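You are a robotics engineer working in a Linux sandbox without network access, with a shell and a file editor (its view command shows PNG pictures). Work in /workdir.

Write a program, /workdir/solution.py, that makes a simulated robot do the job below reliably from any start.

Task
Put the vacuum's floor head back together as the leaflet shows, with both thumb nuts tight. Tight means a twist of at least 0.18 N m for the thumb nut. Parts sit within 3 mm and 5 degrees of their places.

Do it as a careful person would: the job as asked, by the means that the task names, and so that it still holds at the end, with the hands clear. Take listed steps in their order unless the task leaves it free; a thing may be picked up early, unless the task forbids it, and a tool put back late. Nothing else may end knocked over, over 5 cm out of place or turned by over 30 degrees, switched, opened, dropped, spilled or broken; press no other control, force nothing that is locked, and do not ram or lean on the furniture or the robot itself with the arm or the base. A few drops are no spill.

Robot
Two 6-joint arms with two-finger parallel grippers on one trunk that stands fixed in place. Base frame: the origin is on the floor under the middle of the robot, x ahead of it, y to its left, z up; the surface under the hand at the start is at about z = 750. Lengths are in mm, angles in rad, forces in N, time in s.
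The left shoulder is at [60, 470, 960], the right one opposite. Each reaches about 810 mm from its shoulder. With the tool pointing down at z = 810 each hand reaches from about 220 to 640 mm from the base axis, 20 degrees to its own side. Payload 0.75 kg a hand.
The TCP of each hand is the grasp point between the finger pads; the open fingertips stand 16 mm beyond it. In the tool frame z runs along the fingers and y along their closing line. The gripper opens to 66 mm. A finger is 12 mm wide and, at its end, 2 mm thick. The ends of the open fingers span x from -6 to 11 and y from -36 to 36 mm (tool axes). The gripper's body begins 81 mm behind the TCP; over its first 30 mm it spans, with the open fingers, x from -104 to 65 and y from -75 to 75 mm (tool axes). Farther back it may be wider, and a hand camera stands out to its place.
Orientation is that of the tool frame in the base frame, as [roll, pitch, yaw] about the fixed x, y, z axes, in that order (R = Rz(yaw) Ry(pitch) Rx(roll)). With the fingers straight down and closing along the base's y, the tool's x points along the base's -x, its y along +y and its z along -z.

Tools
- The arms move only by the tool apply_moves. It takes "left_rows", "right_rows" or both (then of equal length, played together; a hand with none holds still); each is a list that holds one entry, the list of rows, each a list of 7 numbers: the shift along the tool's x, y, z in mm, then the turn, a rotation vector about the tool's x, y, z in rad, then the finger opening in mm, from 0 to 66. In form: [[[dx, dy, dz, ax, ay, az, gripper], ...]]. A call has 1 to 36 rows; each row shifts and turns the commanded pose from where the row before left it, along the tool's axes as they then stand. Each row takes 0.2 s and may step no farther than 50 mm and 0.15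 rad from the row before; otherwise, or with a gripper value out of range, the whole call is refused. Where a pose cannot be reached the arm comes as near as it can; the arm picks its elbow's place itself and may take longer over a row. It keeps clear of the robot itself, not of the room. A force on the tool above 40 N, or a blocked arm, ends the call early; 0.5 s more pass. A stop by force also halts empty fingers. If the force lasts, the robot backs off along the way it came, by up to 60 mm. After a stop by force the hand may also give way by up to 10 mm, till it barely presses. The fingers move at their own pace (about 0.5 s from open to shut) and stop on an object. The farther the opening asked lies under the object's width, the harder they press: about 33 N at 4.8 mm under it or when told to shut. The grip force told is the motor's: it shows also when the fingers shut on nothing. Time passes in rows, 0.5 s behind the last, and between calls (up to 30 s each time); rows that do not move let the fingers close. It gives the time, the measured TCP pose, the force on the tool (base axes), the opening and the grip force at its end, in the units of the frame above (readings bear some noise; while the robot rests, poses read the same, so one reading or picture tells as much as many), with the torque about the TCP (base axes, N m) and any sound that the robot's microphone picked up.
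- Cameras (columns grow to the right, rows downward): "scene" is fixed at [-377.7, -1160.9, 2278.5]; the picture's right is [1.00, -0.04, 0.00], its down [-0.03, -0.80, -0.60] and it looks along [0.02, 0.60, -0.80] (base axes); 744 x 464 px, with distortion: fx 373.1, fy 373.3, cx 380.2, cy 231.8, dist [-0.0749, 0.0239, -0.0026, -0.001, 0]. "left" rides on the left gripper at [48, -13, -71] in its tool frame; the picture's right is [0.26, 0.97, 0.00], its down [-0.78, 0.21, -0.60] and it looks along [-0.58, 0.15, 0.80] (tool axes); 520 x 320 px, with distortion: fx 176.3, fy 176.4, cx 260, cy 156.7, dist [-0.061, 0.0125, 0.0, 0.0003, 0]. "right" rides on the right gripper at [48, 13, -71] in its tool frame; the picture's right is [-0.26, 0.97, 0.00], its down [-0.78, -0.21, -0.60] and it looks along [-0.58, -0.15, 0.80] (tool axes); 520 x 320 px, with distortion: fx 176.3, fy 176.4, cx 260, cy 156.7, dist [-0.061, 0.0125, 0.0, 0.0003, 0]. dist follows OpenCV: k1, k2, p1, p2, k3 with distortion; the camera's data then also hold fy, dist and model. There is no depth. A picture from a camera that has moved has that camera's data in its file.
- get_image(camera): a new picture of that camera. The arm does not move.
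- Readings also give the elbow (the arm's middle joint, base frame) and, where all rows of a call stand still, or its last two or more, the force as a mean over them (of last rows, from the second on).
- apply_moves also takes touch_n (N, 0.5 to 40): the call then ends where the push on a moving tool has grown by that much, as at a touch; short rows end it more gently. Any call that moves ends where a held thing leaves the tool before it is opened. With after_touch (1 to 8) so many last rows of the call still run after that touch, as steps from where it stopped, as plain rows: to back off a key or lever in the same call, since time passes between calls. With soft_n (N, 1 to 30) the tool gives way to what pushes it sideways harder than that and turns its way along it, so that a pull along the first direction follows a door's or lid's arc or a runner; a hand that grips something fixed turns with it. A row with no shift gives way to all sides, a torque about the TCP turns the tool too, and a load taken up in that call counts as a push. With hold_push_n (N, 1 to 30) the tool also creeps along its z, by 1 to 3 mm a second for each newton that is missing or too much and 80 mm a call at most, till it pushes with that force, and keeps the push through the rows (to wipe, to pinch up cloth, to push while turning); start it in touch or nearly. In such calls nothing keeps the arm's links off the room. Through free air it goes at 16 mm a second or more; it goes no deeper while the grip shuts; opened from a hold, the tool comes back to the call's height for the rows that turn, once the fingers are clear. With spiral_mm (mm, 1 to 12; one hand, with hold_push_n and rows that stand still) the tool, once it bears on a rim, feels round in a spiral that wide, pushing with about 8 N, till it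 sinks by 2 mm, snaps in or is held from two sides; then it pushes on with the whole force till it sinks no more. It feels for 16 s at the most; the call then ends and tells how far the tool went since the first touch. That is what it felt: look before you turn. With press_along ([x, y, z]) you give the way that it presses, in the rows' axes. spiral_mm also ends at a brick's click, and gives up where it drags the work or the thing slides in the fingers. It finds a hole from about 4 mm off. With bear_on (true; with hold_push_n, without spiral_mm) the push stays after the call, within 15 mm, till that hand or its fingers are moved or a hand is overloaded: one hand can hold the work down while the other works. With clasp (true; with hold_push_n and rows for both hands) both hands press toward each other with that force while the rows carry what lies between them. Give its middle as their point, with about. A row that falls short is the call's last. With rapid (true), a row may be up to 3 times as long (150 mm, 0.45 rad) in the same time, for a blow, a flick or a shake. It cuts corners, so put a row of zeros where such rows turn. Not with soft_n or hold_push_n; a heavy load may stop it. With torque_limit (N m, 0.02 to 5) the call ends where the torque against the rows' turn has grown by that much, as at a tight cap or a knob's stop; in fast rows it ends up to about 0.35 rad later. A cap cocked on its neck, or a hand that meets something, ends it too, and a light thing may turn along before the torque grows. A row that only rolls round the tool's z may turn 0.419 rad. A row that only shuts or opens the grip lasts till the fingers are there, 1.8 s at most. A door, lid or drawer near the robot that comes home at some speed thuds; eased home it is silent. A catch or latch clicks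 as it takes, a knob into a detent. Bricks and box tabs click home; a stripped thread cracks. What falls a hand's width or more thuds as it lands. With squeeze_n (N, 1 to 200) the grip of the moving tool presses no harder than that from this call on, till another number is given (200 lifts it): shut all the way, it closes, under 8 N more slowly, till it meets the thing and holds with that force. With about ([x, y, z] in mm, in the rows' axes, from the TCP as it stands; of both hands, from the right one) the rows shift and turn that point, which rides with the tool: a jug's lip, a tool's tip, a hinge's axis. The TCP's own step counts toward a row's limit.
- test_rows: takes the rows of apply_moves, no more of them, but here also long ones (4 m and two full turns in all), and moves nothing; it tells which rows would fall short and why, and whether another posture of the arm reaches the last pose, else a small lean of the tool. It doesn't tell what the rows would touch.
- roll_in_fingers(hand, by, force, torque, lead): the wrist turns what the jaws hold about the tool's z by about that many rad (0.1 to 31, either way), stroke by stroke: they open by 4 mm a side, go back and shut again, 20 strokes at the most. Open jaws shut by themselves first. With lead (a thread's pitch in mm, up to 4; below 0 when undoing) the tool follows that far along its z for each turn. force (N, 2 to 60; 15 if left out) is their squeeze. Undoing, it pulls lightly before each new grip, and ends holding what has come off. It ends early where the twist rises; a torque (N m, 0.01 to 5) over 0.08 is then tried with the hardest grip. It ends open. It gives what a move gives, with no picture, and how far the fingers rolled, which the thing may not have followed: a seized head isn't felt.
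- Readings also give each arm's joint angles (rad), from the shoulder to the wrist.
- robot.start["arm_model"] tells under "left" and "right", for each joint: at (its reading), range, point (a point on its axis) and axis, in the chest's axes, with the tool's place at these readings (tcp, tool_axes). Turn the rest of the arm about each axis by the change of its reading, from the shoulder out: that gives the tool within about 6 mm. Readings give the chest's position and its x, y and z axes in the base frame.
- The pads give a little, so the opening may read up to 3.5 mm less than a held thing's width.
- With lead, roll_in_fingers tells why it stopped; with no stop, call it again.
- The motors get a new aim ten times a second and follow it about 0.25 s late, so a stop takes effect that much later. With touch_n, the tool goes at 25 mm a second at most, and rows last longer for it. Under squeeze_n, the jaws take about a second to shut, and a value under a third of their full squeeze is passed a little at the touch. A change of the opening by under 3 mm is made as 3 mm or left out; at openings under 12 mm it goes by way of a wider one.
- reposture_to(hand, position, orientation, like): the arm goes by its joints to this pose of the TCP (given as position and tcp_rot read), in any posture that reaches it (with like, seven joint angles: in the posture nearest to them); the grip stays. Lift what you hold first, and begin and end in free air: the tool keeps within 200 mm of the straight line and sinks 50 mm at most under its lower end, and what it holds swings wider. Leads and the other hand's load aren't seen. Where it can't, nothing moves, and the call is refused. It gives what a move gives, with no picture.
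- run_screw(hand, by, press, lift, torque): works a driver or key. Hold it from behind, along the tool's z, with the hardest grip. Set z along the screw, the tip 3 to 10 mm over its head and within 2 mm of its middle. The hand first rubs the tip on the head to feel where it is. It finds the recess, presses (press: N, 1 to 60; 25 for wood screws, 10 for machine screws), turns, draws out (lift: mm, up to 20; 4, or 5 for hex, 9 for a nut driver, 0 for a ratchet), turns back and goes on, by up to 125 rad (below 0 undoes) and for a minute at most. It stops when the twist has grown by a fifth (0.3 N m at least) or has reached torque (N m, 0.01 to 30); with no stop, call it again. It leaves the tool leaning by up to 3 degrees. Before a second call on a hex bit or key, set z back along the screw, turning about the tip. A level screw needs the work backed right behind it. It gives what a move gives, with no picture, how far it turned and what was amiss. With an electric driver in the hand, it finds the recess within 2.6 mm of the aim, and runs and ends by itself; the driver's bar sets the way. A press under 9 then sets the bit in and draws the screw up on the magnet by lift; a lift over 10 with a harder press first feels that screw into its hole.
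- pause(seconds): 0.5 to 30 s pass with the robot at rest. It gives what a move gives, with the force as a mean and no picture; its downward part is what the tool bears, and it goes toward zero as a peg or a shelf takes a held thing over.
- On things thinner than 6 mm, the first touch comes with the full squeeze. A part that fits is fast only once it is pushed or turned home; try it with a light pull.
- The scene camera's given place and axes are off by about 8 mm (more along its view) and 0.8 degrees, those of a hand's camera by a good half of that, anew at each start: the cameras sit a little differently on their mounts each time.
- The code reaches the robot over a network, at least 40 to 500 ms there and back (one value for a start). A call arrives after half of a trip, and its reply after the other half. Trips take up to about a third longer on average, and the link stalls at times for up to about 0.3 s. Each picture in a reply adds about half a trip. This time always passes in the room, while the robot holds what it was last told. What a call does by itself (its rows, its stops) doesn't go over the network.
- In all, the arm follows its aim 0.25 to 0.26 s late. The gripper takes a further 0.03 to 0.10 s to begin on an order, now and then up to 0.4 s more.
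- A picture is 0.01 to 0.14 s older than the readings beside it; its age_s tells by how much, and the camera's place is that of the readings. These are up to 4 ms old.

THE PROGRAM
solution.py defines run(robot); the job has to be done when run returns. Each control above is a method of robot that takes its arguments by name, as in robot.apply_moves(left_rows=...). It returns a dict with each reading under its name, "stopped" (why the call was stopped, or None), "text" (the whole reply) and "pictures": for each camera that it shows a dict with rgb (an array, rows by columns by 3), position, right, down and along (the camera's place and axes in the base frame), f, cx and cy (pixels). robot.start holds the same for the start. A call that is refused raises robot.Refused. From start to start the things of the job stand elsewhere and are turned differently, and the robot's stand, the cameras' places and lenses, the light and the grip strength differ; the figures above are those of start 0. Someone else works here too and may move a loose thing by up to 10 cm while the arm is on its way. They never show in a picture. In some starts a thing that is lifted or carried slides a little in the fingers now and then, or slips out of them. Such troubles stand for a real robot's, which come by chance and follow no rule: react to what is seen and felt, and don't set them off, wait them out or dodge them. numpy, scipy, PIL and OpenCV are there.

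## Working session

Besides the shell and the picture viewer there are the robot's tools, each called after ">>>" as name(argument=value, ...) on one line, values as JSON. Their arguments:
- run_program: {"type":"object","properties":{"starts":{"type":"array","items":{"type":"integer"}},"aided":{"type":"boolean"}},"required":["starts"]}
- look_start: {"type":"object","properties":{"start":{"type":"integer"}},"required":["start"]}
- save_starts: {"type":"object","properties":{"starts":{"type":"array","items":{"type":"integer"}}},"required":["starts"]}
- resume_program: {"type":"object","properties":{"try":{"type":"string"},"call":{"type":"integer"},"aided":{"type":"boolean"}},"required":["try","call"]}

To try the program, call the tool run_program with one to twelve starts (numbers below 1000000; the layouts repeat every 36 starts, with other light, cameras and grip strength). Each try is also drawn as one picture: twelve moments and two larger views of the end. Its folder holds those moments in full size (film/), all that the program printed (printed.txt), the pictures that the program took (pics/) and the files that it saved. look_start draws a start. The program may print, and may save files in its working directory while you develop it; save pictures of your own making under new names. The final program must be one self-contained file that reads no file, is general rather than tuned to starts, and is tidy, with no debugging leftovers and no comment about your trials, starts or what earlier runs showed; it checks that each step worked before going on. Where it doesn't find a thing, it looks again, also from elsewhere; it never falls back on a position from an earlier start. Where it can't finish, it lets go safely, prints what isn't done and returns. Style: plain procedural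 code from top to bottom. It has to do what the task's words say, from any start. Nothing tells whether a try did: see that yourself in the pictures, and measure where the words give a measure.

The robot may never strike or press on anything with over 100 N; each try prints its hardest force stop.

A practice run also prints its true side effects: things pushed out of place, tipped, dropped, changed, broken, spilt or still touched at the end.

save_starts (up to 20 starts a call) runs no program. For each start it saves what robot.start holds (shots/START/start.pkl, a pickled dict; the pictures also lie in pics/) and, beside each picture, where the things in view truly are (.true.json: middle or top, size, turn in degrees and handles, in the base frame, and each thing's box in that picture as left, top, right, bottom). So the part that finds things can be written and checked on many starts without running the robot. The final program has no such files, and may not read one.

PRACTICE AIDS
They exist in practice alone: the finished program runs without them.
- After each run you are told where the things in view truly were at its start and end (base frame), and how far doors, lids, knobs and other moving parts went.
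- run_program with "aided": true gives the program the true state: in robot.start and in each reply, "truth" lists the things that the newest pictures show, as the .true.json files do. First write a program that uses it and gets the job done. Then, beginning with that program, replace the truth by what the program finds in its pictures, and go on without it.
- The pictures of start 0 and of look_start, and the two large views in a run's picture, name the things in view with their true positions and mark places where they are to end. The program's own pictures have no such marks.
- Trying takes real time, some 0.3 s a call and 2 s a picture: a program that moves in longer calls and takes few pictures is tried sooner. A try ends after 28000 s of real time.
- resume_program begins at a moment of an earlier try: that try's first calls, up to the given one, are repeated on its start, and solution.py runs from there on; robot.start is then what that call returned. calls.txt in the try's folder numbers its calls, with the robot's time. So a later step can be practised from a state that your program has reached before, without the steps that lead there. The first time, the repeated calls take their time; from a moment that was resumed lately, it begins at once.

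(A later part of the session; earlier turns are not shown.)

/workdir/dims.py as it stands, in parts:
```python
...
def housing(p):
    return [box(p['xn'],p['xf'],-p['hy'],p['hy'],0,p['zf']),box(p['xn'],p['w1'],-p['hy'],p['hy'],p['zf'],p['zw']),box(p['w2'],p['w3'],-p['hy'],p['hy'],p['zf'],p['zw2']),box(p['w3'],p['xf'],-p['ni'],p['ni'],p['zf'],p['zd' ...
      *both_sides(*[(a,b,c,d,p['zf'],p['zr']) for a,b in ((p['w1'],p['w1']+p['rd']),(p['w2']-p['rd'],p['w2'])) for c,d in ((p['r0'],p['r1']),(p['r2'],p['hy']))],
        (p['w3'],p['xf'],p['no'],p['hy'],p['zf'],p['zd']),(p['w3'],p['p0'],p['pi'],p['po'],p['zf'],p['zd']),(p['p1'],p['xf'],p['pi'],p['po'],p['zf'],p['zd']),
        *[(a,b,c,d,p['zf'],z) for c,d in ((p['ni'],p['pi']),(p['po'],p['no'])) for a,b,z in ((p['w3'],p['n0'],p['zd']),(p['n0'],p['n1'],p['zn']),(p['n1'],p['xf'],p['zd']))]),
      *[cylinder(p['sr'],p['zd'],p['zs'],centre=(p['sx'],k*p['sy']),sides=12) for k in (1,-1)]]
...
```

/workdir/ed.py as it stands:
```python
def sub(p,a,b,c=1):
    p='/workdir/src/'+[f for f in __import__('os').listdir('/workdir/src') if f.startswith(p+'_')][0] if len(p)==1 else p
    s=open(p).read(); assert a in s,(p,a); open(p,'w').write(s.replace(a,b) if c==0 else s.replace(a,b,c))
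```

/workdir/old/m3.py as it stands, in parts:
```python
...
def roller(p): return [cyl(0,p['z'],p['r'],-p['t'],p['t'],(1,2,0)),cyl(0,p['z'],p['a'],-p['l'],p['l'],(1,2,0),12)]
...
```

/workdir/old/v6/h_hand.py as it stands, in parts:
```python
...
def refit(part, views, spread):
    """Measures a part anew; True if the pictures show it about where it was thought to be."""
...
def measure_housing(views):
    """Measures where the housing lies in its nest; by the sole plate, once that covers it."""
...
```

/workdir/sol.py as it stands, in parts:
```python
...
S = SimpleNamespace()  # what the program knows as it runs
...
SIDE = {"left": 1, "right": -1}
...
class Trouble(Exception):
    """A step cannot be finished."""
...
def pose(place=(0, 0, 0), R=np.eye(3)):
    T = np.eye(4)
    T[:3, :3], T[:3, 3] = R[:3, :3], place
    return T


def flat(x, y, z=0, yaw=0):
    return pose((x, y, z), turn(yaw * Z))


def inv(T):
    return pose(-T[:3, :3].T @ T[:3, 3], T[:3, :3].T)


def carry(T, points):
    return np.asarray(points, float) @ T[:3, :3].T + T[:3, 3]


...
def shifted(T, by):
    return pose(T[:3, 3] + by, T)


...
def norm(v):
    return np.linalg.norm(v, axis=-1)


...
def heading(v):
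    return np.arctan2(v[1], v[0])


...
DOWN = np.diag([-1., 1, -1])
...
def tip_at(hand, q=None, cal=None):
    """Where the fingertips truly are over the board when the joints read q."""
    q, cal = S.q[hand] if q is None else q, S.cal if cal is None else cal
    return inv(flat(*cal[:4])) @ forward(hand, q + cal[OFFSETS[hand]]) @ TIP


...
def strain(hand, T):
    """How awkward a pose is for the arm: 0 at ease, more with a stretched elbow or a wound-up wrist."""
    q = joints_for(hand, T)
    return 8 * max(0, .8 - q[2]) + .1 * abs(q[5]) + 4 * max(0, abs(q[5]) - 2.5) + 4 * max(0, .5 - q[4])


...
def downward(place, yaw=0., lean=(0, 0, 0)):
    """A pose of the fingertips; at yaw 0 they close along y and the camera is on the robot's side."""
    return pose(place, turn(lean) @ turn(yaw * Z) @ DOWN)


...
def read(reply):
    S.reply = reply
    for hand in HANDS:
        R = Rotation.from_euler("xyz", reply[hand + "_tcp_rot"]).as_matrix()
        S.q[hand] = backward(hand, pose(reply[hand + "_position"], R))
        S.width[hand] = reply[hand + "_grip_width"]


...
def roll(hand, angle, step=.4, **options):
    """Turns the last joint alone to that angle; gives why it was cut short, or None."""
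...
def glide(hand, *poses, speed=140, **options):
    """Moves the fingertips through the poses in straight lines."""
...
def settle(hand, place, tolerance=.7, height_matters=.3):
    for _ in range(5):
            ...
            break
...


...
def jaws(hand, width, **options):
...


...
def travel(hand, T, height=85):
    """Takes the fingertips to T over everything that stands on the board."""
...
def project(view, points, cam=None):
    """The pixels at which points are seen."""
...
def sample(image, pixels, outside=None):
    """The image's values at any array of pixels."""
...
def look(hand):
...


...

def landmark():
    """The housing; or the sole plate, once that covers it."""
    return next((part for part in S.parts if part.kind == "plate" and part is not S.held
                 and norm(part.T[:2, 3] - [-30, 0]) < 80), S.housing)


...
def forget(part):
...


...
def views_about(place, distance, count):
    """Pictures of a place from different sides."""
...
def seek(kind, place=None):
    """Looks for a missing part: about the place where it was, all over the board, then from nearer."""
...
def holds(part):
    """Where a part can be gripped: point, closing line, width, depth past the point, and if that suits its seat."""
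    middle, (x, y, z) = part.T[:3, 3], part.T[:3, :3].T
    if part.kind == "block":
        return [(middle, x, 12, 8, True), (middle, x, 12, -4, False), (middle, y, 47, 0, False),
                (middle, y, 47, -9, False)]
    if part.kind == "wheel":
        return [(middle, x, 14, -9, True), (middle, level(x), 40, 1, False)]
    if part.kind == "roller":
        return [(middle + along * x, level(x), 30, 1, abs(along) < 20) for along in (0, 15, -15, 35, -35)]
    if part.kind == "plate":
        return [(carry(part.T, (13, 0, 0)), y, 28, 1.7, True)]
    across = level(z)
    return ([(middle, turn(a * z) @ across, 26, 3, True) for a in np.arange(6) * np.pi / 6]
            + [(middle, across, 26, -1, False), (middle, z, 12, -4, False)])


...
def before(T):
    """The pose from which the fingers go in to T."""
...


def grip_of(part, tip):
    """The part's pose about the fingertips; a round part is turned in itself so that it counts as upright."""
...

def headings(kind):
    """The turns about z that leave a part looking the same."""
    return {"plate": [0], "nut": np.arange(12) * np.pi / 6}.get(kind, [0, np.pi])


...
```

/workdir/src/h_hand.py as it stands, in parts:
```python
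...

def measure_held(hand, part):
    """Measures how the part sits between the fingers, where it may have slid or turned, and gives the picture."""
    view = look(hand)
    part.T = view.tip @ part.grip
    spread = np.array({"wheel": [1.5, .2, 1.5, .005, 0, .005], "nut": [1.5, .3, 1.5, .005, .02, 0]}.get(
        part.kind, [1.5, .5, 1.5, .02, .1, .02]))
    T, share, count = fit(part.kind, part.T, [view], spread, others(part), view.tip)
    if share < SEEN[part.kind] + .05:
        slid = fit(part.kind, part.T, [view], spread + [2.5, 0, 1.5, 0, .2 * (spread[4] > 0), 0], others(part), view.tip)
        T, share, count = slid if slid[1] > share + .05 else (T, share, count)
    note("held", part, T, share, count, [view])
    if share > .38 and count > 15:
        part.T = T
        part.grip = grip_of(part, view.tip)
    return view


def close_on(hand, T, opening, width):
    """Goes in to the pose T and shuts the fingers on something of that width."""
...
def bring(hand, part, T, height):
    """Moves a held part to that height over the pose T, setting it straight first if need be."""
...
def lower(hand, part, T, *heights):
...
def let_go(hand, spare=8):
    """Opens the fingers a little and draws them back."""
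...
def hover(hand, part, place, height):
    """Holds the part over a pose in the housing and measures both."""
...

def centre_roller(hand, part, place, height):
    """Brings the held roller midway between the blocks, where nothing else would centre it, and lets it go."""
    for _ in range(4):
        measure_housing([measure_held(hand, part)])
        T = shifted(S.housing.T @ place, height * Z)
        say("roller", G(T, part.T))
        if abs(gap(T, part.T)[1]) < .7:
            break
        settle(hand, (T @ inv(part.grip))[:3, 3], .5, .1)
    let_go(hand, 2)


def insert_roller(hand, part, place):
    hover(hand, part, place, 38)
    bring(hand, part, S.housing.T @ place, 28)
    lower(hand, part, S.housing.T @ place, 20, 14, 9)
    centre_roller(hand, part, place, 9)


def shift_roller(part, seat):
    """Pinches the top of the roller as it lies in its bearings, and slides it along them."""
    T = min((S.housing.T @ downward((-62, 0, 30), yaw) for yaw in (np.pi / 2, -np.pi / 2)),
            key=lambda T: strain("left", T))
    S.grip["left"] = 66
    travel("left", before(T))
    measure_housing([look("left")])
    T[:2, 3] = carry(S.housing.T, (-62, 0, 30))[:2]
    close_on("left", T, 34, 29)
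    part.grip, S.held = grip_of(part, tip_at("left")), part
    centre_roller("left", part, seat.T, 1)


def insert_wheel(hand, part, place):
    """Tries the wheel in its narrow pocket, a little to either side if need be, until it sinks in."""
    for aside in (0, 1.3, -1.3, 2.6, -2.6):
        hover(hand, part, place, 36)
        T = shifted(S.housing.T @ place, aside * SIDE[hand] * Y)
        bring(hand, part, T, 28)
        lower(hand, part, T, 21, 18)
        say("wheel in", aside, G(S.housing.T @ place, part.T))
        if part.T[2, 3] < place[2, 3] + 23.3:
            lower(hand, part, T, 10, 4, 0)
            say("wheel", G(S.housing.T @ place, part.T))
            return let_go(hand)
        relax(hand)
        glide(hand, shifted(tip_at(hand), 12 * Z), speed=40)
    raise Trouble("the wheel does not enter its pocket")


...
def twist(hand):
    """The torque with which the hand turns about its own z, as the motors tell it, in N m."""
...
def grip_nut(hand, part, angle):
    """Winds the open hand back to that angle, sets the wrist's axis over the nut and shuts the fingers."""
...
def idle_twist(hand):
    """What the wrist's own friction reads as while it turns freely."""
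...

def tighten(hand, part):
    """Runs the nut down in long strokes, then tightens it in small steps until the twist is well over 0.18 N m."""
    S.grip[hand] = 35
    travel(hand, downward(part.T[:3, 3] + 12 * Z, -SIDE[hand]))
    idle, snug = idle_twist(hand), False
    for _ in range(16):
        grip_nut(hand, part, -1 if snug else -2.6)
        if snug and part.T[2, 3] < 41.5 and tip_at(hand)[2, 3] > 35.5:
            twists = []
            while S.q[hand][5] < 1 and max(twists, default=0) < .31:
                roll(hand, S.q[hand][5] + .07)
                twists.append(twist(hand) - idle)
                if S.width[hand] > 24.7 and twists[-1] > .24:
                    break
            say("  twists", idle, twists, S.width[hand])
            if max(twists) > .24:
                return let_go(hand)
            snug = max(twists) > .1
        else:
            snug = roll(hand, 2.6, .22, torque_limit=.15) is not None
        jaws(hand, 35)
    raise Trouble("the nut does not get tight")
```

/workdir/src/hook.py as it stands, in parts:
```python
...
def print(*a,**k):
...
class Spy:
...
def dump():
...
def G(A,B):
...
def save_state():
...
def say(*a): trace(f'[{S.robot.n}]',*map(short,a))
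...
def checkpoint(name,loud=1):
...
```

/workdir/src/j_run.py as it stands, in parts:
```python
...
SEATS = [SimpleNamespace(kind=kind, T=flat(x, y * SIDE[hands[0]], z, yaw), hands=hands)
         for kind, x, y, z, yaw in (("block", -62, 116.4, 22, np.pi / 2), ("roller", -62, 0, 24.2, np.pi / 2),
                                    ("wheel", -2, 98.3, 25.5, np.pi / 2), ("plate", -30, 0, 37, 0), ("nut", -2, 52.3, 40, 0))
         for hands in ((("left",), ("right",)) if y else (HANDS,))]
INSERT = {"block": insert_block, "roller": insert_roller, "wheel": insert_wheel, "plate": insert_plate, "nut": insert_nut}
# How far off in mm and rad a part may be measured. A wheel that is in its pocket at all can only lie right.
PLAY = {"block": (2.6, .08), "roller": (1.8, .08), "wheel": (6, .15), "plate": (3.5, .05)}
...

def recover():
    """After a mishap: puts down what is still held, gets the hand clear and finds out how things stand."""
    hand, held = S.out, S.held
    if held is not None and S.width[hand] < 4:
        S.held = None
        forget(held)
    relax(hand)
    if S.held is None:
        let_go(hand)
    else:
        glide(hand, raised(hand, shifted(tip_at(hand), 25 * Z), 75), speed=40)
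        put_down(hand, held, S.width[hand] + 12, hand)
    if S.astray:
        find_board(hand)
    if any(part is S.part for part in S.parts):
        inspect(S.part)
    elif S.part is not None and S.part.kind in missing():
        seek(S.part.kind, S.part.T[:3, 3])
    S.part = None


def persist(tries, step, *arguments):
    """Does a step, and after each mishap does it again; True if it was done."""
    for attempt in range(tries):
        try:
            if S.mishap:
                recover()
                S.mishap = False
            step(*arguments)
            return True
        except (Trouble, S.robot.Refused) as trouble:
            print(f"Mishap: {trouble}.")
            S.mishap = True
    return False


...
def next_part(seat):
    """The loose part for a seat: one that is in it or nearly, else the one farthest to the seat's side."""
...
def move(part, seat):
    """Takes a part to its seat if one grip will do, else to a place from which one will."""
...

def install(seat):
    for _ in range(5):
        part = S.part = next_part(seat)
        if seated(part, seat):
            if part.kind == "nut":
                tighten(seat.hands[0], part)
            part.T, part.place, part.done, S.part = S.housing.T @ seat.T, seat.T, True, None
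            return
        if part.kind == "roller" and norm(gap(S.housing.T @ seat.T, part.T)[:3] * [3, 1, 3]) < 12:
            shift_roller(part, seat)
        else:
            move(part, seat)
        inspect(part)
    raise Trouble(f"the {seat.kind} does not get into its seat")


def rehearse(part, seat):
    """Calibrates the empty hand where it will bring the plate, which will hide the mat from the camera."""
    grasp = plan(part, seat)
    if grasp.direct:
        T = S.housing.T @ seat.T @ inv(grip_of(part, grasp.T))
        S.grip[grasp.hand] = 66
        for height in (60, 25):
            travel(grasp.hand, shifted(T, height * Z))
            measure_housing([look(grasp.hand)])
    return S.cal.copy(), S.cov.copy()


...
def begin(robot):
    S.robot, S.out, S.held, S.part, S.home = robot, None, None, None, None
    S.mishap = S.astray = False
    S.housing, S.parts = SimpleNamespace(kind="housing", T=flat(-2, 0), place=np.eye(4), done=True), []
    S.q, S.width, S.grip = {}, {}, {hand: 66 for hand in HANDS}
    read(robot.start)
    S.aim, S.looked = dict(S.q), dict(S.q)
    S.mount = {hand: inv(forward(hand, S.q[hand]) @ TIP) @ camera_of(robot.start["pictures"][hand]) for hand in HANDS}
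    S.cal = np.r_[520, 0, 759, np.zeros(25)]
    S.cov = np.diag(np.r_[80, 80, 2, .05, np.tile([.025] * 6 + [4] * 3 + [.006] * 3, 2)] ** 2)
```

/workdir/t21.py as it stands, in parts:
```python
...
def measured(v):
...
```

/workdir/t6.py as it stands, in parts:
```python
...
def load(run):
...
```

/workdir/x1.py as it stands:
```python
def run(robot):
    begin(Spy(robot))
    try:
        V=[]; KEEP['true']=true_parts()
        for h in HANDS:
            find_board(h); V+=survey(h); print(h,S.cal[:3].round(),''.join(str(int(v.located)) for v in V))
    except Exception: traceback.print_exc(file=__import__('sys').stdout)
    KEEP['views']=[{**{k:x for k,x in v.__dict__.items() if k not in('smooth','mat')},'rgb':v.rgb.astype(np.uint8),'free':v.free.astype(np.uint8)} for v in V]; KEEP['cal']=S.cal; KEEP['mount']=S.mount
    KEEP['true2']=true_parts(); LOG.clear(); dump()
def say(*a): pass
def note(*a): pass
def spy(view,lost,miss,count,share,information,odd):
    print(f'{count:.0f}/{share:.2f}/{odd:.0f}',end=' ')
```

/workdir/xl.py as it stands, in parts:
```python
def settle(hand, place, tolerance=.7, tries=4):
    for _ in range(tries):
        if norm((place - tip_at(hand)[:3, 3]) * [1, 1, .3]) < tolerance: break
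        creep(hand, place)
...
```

```bash
cd /workdir && python - <<'E'
from ed import sub
s=open('src/h_hand.py').read()
a=s.index('def centre_roller'); b=s.index('def insert_wheel')
s=s[:a]+'''def insert_roller(hand, part, place):
    """Lowers the roller into its notches as far as the fingers have room between the walls."""
    hover(hand, part, place, 38)
    T = S.housing.T @ place
    bring(hand, part, T, 28)
    lower(hand, part, T, 20, 14, 9)
    settle(hand, (shifted(T, 9 * Z) @ inv(part.grip))[:3, 3], .6, .1)
    say("roller", G(T, tip_at(hand) @ part.grip))
    let_go(hand, 2)


def shift_roller(by):
    """Pinches the roller as it lies in its bearings, and slides it along them; nothing else would centre it."""
    place = flat(-62, 0, 27.5)
    T = min((downward((S.housing.T @ place)[:3, 3], yaw + heading(S.housing.T[:3, 0])) for yaw in (np.pi / 2, -np.pi / 2)),
            key=lambda T: strain("left", T))
    S.grip["left"] = 66
    travel("left", before(T))
    measure_housing([look("left")])
    close_on("left", pose((S.housing.T @ place)[:3, 3], T), 33.5, 30)
    start = tip_at("left")
    settle("left", start[:3, 3] + by * Y, .5, .2)
    say("shifted", by, G(start, tip_at("left")), start[:3, 3], S.width["left"])
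    jaws("left", 34)
    glide("left", before(tip_at("left")), speed=50)


'''+s[b:]
s=s.replace('''    spread = np.array({"wheel": [1.5, .2, 1.5, .005, 0, .005], "nut": [1.5, .3, 1.5, .005, .02, 0]}.get(
        part.kind, [1.5, .5, 1.5, .02, .1, .02]))
''','''    spread = np.array(IN_FINGERS[part.kind])
''')
s=s.replace('''def measure_held(''','''# How far a part may be expected to shift and turn about the fingertips.
IN_FINGERS = {"block": [1.5, .5, 1.5, .02, .1, .02], "roller": [.1, .5, 1.5, .02, .1, .02],
              "wheel": [1.5, .2, 1.5, .005, 0, .005], "plate": [1.5, .5, 1.5, .02, .1, .02],
              "nut": [1.5, .3, 1.5, .005, .02, 0]}


def measure_held(''',1)
open('src/h_hand.py','w').write(s)
sub('g','y, 28, 1.7, True)','y, 28, 2.6, True)')
sub('g','''def headings(kind):''','''def upright(part):
    """The part's pose, turned in itself as by grip_of."""
    return pose(R=DOWN) @ grip_of(part, pose(R=DOWN))


def headings(kind):''')
sub('e','''def landmark():''','''def measure_ends(roller, view):
    """Corrects the roller's place along its axis by where its orange ends, which its edges tell less well."""
    along, T = np.arange(-120, 120.1, .25), upright(roller)
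    points = np.stack(np.broadcast_arrays(along, [[-4], [0], [4]], [[13.1], [13.7], [13.1]]), -1)
    colour = sample(view.smooth, project(view, carry(T, points)))
    orange = (colour[..., 1] - colour[..., 2]).max(0)
    rise, along = orange[4:] - orange[:-4], along[2:-2]
    first, last = along[(rise * (along < -88)).argmax()], along[(rise * (along > 88)).argmin()]
    say("ends", first, last)
    if abs(last - first - 206.4) < 3:
        roller.T = T @ flat((first + last) / 2, 0)


def landmark():''')
s=open('src/j_run.py').read()
a=s.index('# How far off in mm and rad'); b=s.index('def recover')
s=s[:a]+'''# How far off in x, y, z and tilt a seated part may be measured. A wheel that is in its pocket at all lies right,
# and so does a plate that lies flat, though it may have drawn the housing along in its nest.
PLAY = {"block": (2.5, 2.5, 2.5, .08), "roller": (2.5, 1.4, 2.5, .05), "wheel": (5.5, 4.5, 5.5, .15),
        "plate": (7, 5, 2, .035), "nut": (4, 4, 8.5, .2)}


def misfit(part, seat):
    """How far off its seat a part was last measured, in x, y, z and tilt."""
    T = inv(S.housing.T) @ upright(part)
    return np.r_[T[:3, 3] - seat.T[:3, 3], norm(T[:3, 2] - Z)]


def inspect(part):
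    """Measures a part from two sides; looks for it if it is not there."""
    place = part.T[:3, 3]
    views = views_about(place, 170, 2)
    if norm(place[:2] - [-30, 0]) < 150:
        measure_housing(views)
    if not refit(part, views, [2, 3 if part.kind == "roller" else 2, 2, .04, .04, .04]):
        forget(part)
        seek(part.kind, place)
    elif part.kind == "roller":
        measure_ends(part, views[-1])


'''+s[b:]
a=s.index('def install'); b=s.index('def rehearse')
s=s[:a]+'''def install(seat):
    """Works on a seat until its part is seen to be in it; a nut is then tightened."""
    for _ in range(6):
        part = S.part = next_part(seat)
        off = misfit(part, seat)
        fits = np.abs(off) < PLAY[part.kind]
        say("seat", part.kind, off)
        if fits.all():
            if part.kind == "nut":
                tighten(seat.hands[0], part)
            part.T, part.place, part.done, S.part = S.housing.T @ seat.T, seat.T, True, None
            return
        if part.kind == "roller" and fits[[0, 2, 3]].all():
            shift_roller(-off[1])
        else:
            move(part, seat)
        inspect(part)
    raise Trouble(f"the {seat.kind} does not get into its seat")


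'''+s[b:]
s=s.replace("S.robot, S.out, S.held, S.part, S.home = robot, None, None, None, None","S.robot, S.out, S.held, S.part, S.home = robot, \"right\", None, None, None")
s=s.replace("except (Trouble, S.robot.Refused) as trouble:","except (Trouble, S.robot.Refused, np.linalg.LinAlgError) as trouble:")
s=s.replace("for attempt in range(tries):","for _ in range(tries):")
s+='''

def run(robot):
    begin(robot)
    steps = [("finding the parts", 2, take_stock), ("clearing the board's edges", 4, clear_edges),
             ("drawing the board near", 3, bring_board_near),
             *[(f"fitting the {seat.hands[0] + ' ' if seat.T[1, 3] else ''}{seat.kind}", 6, install, seat) for seat in SEATS]]
    undone = []
    for name, *step in steps:
        if undone or not persist(*step):
            undone.append(name)
    S.part = None
    if S.home is not None and not persist(3, return_board):
        undone.append("putting the board back")
    S.astray = False
    if not persist(3, withdraw):
        undone.append("taking the hands clear")
    print(f"Not done: {', '.join(undone)}." if undone else "The floor head is together and both nuts are tight.")
'''
open('src/j_run.py','w').write(s)
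E
cat > r0.py <<'E'
_persist,_run=persist,run
def persist(tries,step,*a):
    name={'take_stock':'stock','clear_edges':'edges','bring_board_near':'haul','return_board':'back','withdraw':'park'}.get(step.__name__) or 's%d'%[s is a[0] for s in SEATS].index(True)
    t=time.process_time(); ok=_persist(tries,step,*a)
    (trace if ok else print)('==',name,ok,S.robot.n,f"clock {S.reply['clock']:.0f} cpu {time.process_time()-t:.0f}"); checkpoint(name,0); dump()
    return ok
def run(robot):
    try: _run(Spy(robot))
    except Exception: traceback.print_exc(file=__import__('sys').stdout)
    save_state(); dump()
E
./mk r0.py; for s in 77 78 79; do echo == $s; sed -n '/== s7/,$p' runs/050_start$s/trace.txt | grep -v 'housing ' | cut -c1-170; done; sed -n '/== s5/,/== s7/p' runs/050_start78/trace.txt | grep -v 'housing \|held\|refit\|went\|  nut \[' | cut -c1-170
```

```text
== 77
== s7 True 518 clock 1097 cpu 3
[518] return [50.09 41.24  0.  ] 0.02
[518] push right [ 0.   63.24  0.  ] [  -8.47 -136.39    3.  ] [ 0.    0.39 -0.92]
[531] shove 72 [-2.2 58.4 -0.8] [-5.  7.  6.] [ -9. -20.   7.]
[535] board right [436.59  55.15 760.04   0.  ] (0.92 0.51 0.52)
[535] return [43.12 -6.15  0.  ] 0.02
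[535] push left [65.12 -0.    0.  ] [-103.85   35.98    3.  ] [ 0.39  0.   -0.92]
[549] shove 72 [69.1  7.9 -0.1] [ 7.  4. 11.] [-13.   8.   5.]
[553] board left [490.01  50.47 760.04  -0.06] (0.92 0.54 0.52)
[553] return [-10.2   -2.01   0.  ] -0.04
[553] return [-10.2   -2.01   0.  ] -0.04
== back True 553 clock 1170 cpu 2
== park True 554 clock 1176 cpu 0
== 78
== s7 True 927 clock 1857 cpu 3
[927] return [91.99 51.    0.  ] 0.02
[927] push right [ 0. 73.  0.] [  -9.76 -136.89    3.  ] [ 0.    0.39 -0.92]
[943] shove 80 [-1.6 65.6 -1.8] [-10.  -0.   6.] [-11. -20.   6.]
[947] board right [432.5   52.43 758.03   0.02] (0.91 0.49 0.53)
[947] return [86.94 -2.14  0.  ] 0.02
[947] push left [108.94  -0.     0.  ] [-101.68   18.8     3.  ] [ 0.39  0.   -0.92]
[966] shove 112 [104.9   7.4  -0.2] [ 7.  1. 15.] [-15.   8.   5.]
[970] board left [529.42  50.51 758.02  -0.03] (0.90 0.54 0.51)
[970] return [-9.99  0.86  0.  ] -0.03
[970] return [-9.99  0.86  0.  ] -0.03
== back True 970 clock 1940 cpu 2
== park True 971 clock 1946 cpu 0
== 79
== s7 True 757 clock 1737 cpu 3
[757] return [ 40.88 -21.9    0.  ] -0.03
[757] push left [  0.  -43.9   0. ] [ -9.44 136.98   3.  ] [ 0.   -0.39 -0.92]
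[768] shove 48 [ -2.2 -37.3  -1.1] [ 6.  9. -4.] [-10.  21.   8.]
[772] board left [439.99 -60.82 758.03   0.01] (0.88 0.51 0.50)
[772] return [34.4   4.67  0.  ] -0.03
[772] push right [56.4  0.   0. ] [-105.59  -61.69    3.  ] [ 0.39  0.   -0.92]
[784] shove 56 [48.8 -4.8  0.6] [-8.  4. -8.] [-16.  -8.   7.]
[788] board right [474.56 -54.69 758.02   0.06] (0.91 0.51 0.50)
[788] return [-0.27 -1.24  0.  ] 0.02
[788] return [-0.27 -1.24  0.  ] 0.02
== back True 788 clock 1815 cpu 2
== park True 789 clock 1822 cpu 0
== s5 True 680 clock 1360 cpu 15
[690] took nut right False [0.7 0.5 0.5] [-3. -5. 11.] width 23.8
[715] took nut left True [-1.   0.4 -0.6] [-5. -2.  3.] width 23.5
[723] nut at [-1.5  0.6 10.7] [ 2. -7. -3.]
[725] nut on [ 0.7 -1.2  4.5] [ -6. -14. -13.]
[732] seat nut [ 0.7 -1.5  4.9] [-22. -59.  -7.]
   [790] apply_moves: stopped in row 13 (left hand): the torque grew by the amount asked; the commanded pose is now the measured one
[829]   twists 0.12 (-0.04 -0.02 0.10 0.17 0.21 0.22 0.27 0.28 0.23 0.27 0.11 0.13 0.15 0.22 0.23 0.26 -0.02 0.07 -0.11 0.01 0.01 0.01 0.01 0.02 0.02 0.01 0.02 -0.01 0.05
== s6 True 832 clock 1651 cpu 7
[836]      grid 0 [-4.3  3.3 -0.6] [-4. -1.  1.] 55 0.71 odd 43
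[841] took nut right True [1.5 0.6 1.5] [-5. -6.  4.] width 24.6
[849] nut at [-1.4 -1.2 10.1] [ 1.  4. 26.]
[851] nut on [ 1.5 -0.5  3.6] [ 20. -25.  15.]
[858] seat nut [ 0.9 -0.4  4.8] [ 21. -46.  14.]
   [915] apply_moves: stopped in row 12 (right hand): the torque grew by the amount asked; the commanded pose is now the measured one
[924]   twists 0.15 (0.16 0.34) 23.5
== s7 True 927 clock 1857 cpu 3
```

```bash
cd /workdir && python - <<'E'
import pickle,numpy as np
L=pickle.load(open('runs/050_start78/log.pkl','rb'))
import re
for i in list(range(789,833)):
    n,kw,r=L[i]
    if n=='get_image': continue
    ex=' | '.join(l for l in r['text'].split('\n') if not l.startswith(('left_','right_','chest','clock','stops so far')) and 'joints allow' not in l)
    print(i,np.round(r['left_position'],1),r['left_joint angles'][-1],r['left_grip_width'],r['left_grasp_force'],np.round(r['left_ft_force']),r['left_torque'][2],ex[:80])
E
grep -h twists runs/04[89]*/printed.txt runs/050*/trace.txt | cut -c1-150
```

```text
789 [421.6  54.8 815.2] 2.608 23.8 19.8 [-2.  1.  0.] 0.07 
790 [416.1  61.3 814.5] 0.141 18.8 20.2 [-3.  3.  4.] -0.09 stopped in row 13 (left hand): the torque grew by the amount asked; the commande
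791 [417.   61.2 815.4] 0.147 34.8 0.1 [-6.  6.  1.] 0.0 
792 [417.7  62.6 811.8] 0.159 34.8 0.0 [ 12. -13.  -4.] 0.05 
793 [413.7  60.  812.3] 1.096 34.8 0.2 [ 6. -8. -4.] -0.09 
794 [414.7  60.1 812. ] 1.011 34.8 0.0 [ 10. -13.  -3.] 0.17 
796 [422.3  52.6 818.6] 1.005 34.8 0.1 [-11.  11.   2.] 0.16 
797 [422.3  57.  812.5] 1.0 34.8 0.1 [ 5. -9.  0.] 0.13 
798 [424.5  54.4 817.5] 1.0 34.8 0.0 [-11.  11.   1.] 0.09 
799 [424.2  54.9 815.7] 1.0 34.8 0.1 [ 5. -6.  1.] 0.06 
800 [423.8  55.4 815.4] 1.0 24.9 19.8 [ 5. -6.  1.] 0.03 
801 [423.6  55.5 815.4] 0.932 24.4 20.0 [-1.  0.  0.] 0.09 
802 [423.   55.5 815.6] 0.862 23.8 20.5 [  8. -10.   3.] 0.09 
803 [422.7  55.6 815.6] 0.792 23.2 19.8 [-4.  3. -1.] 0.22 
804 [423.2  55.5 815.4] 0.723 23.2 19.9 [-0. -1.  2.] 0.29 
805 [423.   55.6 815.4] 0.658 23.2 20.2 [-3.  2.  1.] 0.33 
806 [422.6  55.6 815.4] 0.586 23.5 20.3 [-3.  3.  1.] 0.34 
807 [422.6  55.9 815.2] 0.525 23.5 20.1 [-1. -1.  0.] 0.39 
808 [422.2  56.1 815. ] 0.452 23.8 20.0 [ 5. -7.  2.] 0.4 
809 [421.3  56.5 814.9] 0.38 24.1 19.5 [-6.  4.  2.] 0.35 
810 [421.   56.8 814.7] 0.305 24.1 19.7 [ 2. -4.  4.] 0.39 
811 [420.7  57.6 814.7] 0.236 23.5 20.3 [ 2. -3.  5.] 0.23 
812 [420.5  58.6 814.5] 0.162 22.9 19.9 [ 5. -7.  6.] 0.23 
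813 [420.2  59.3 814.6] 0.098 22.6 19.7 [-4.  3.  4.] 0.27 
814 [420.   60.  814.6] 0.031 22.0 19.8 [-4.  2.  6.] 0.34 
815 [419.8  60.9 814.3] -0.038 22.0 20.3 [-1.  1.  7.] 0.35 
816 [419.9  61.5 814.5] -0.108 22.0 19.7 [-3.  3.  8.] 0.39 
817 [419.8  64.1 814.2] -0.188 12.5 18.9 [-5.  7.  7.] 0.1 
818 [420.6  64.6 814.4] -0.255 9.0 20.6 [-8.  9.  9.] 0.19 
819 [424.7  67.6 814.5] -0.33 0.0 15.5 [ 6. -4.  3.] 0.01 stopped in row 3 (left hand): the held thing left the tool; the commanded pose i
820 [424.8  67.9 814.5] -0.396 0.0 15.7 [-3.  3.  0.] 0.13 
821 [425.   67.9 814.5] -0.463 0.0 15.9 [ 1. -1.  1.] 0.13 
822 [425.2  68.  814.5] -0.536 0.0 15.7 [ 2. -2. -0.] 0.13 
823 [425.4  68.  814.4] -0.602 0.0 15.8 [ 2. -2. -0.] 0.12 
824 [425.5  68.1 814.4] -0.674 0.0 15.6 [ 1. -2.  0.] 0.14 
825 [425.7  68.1 814.4] -0.744 0.0 16.0 [ 4. -5.  0.] 0.13 
826 [426.1  68.3 814.4] -0.813 0.0 16.5 [-0.  0. -0.] 0.13 
827 [426.2  68.3 814.4] -0.883 0.0 15.9 [ 2. -1. -0.] 0.13 
828 [426.5  68.3 814.3] -0.955 0.0 15.8 [ 4. -4.  0.] 0.1 
829 [426.4  68.5 814.3] -1.026 0.0 15.9 [ 2. -2.  0.] 0.17 
830 [426.1  69.  815.3] -1.026 0.0 16.0 [-9. 10.  1.] 0.0 
831 [426.2  68.8 815.3] -1.026 9.9 0.0 [-5.  6.  1.] -0.02 
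832 [426.2  69.2 857.1] -1.026 9.9 0.1 [ 3. -2. -5.] -0.09 
[510]   twists 0.10 (0.25 0.36) 23.1
[435]   twists 0.13 (0.41) 24.1
[535]   twists 0.12 (0.30 0.35) 24.1
[416]   twists 0.11 (0.30 0.39) 23.0
[515]   twists 0.16 (-0.02 0.12 0.25 0.35) 23.0
[829]   twists 0.12 (-0.04 -0.02 0.10 0.17 0.21 0.22 0.27 0.28 0.23 0.27 0.11 0.13 0.15 0.22 0.23 0.26 -0.02 0.07 -0.11 0.01 0.01 0.01 0.01 0.02 0.02 
[924]   twists 0.15 (0.16 0.34) 23.5
[655]   twists 0.11 (0.30) 24.8
[754]   twists 0.11 (0.29 0.39) 23.4
```

```bash
cd /workdir && python - <<'E'
import pickle,numpy as np,glob,re
for d in sorted(glob.glob('runs/0[345]*')):
    try: L=pickle.load(open(d+'/log.pkl','rb'))
    except Exception as e: continue
    f=[max([r.get(h+'_grasp_force',0) for n,k,r in L]) for h in ('left','right')]
    if max(f)>5: print(d[5:],f,end=' ; ')
E
```

```text
030_start0 [0.2, 33.7] ; 031_start0 [0.2, 33.4] ; 033_start0 [0.1, 26.4] ; 034_start0 [0.2, 33.7] ; 035_start0 [0.2, 33.1] ; 036_start0 [0.2, 33.5] ; 037_start0 [0.2, 33.2] ; 038_start0 [0.1, 32.0] ; 039_start0 [0.2, 33.6] ; 040_start0 [0.2, 33.7] ; 041_start0 [0.2, 33.7] ; 042_start0 [0.2, 33.2] ; 043_start0 [33.7, 33.5] ; 044_start0 [26.1, 26.3] ; Traceback (most recent call last):
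  File "<stdin>", line 5, in <module>
ValueError: max() iterable argument is empty
```

```bash
cd /workdir && python - <<'E'
import pickle,numpy as np,glob,re
for d in sorted(glob.glob('runs/04[5-9]*')+glob.glob('runs/05*')):
    try: L=pickle.load(open(d+'/log.pkl','rb'))
    except Exception as e: continue
    f=[max([0]+[r.get(h+'_grasp_force',0) for n,k,r in L]) for h in ('left','right')]
    if max(f)>5: print(d[5:],f,end=' ; ')
E
```

```text
048_start72 [26.8, 26.6] ; 049_start73 [33.8, 33.9] ; 049_start74 [33.7, 33.6] ; 049_start75 [33.6, 33.9] ; 049_start76 [22.6, 22.6] ; 050_start77 [33.7, 33.9] ; 050_start78 [20.8, 21.0] ; 050_start79 [33.7, 33.7] ; 050_start80 [33.7, 33.9] ; 
```

```bash
cd /workdir && python - <<'E'
from ed import sub
s=open('src/h_hand.py').read()
a=s.index('def tighten')
s=s[:a]+'''def wrench(hand, idle):
    """Turns the gripped nut on in small steps until it is well over 0.18 N m or slips; gives the twists felt."""
    twists = [0.]
    while (S.q[hand][5] < 1 and S.width[hand] > 21.5 and max(twists) < .31
           and sum(felt > .22 for felt in twists) < 4):
        roll(hand, S.q[hand][5] + .07)
        twists.append(twist(hand) - idle)
    say("  twists", idle, twists, S.width[hand])
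    return twists


def tighten(hand, part):
    """Runs the nut down its thread in long strokes, then makes it tight."""
    S.grip[hand] = 35
    travel(hand, downward(part.T[:3, 3] + 12 * Z, -SIDE[hand]))
    idle, snug = idle_twist(hand), False
    for _ in range(16):
        grip_nut(hand, part, -1 if snug else -2.6)
        if snug and part.T[2, 3] < 41.5 and tip_at(hand)[2, 3] > 35.5:
            twists = wrench(hand, idle)
            if max(twists) > .29 or sum(felt > .22 for felt in twists) > 1:
                return let_go(hand)
            snug = max(twists) > .1
        else:
            snug = roll(hand, 2.6, .22, torque_limit=.15) is not None
        jaws(hand, 35)
    raise Trouble("the nut does not get tight")


'''
open('src/h_hand.py','w').write(s)
E
./mk r0.py
```

```text
(no output)
```

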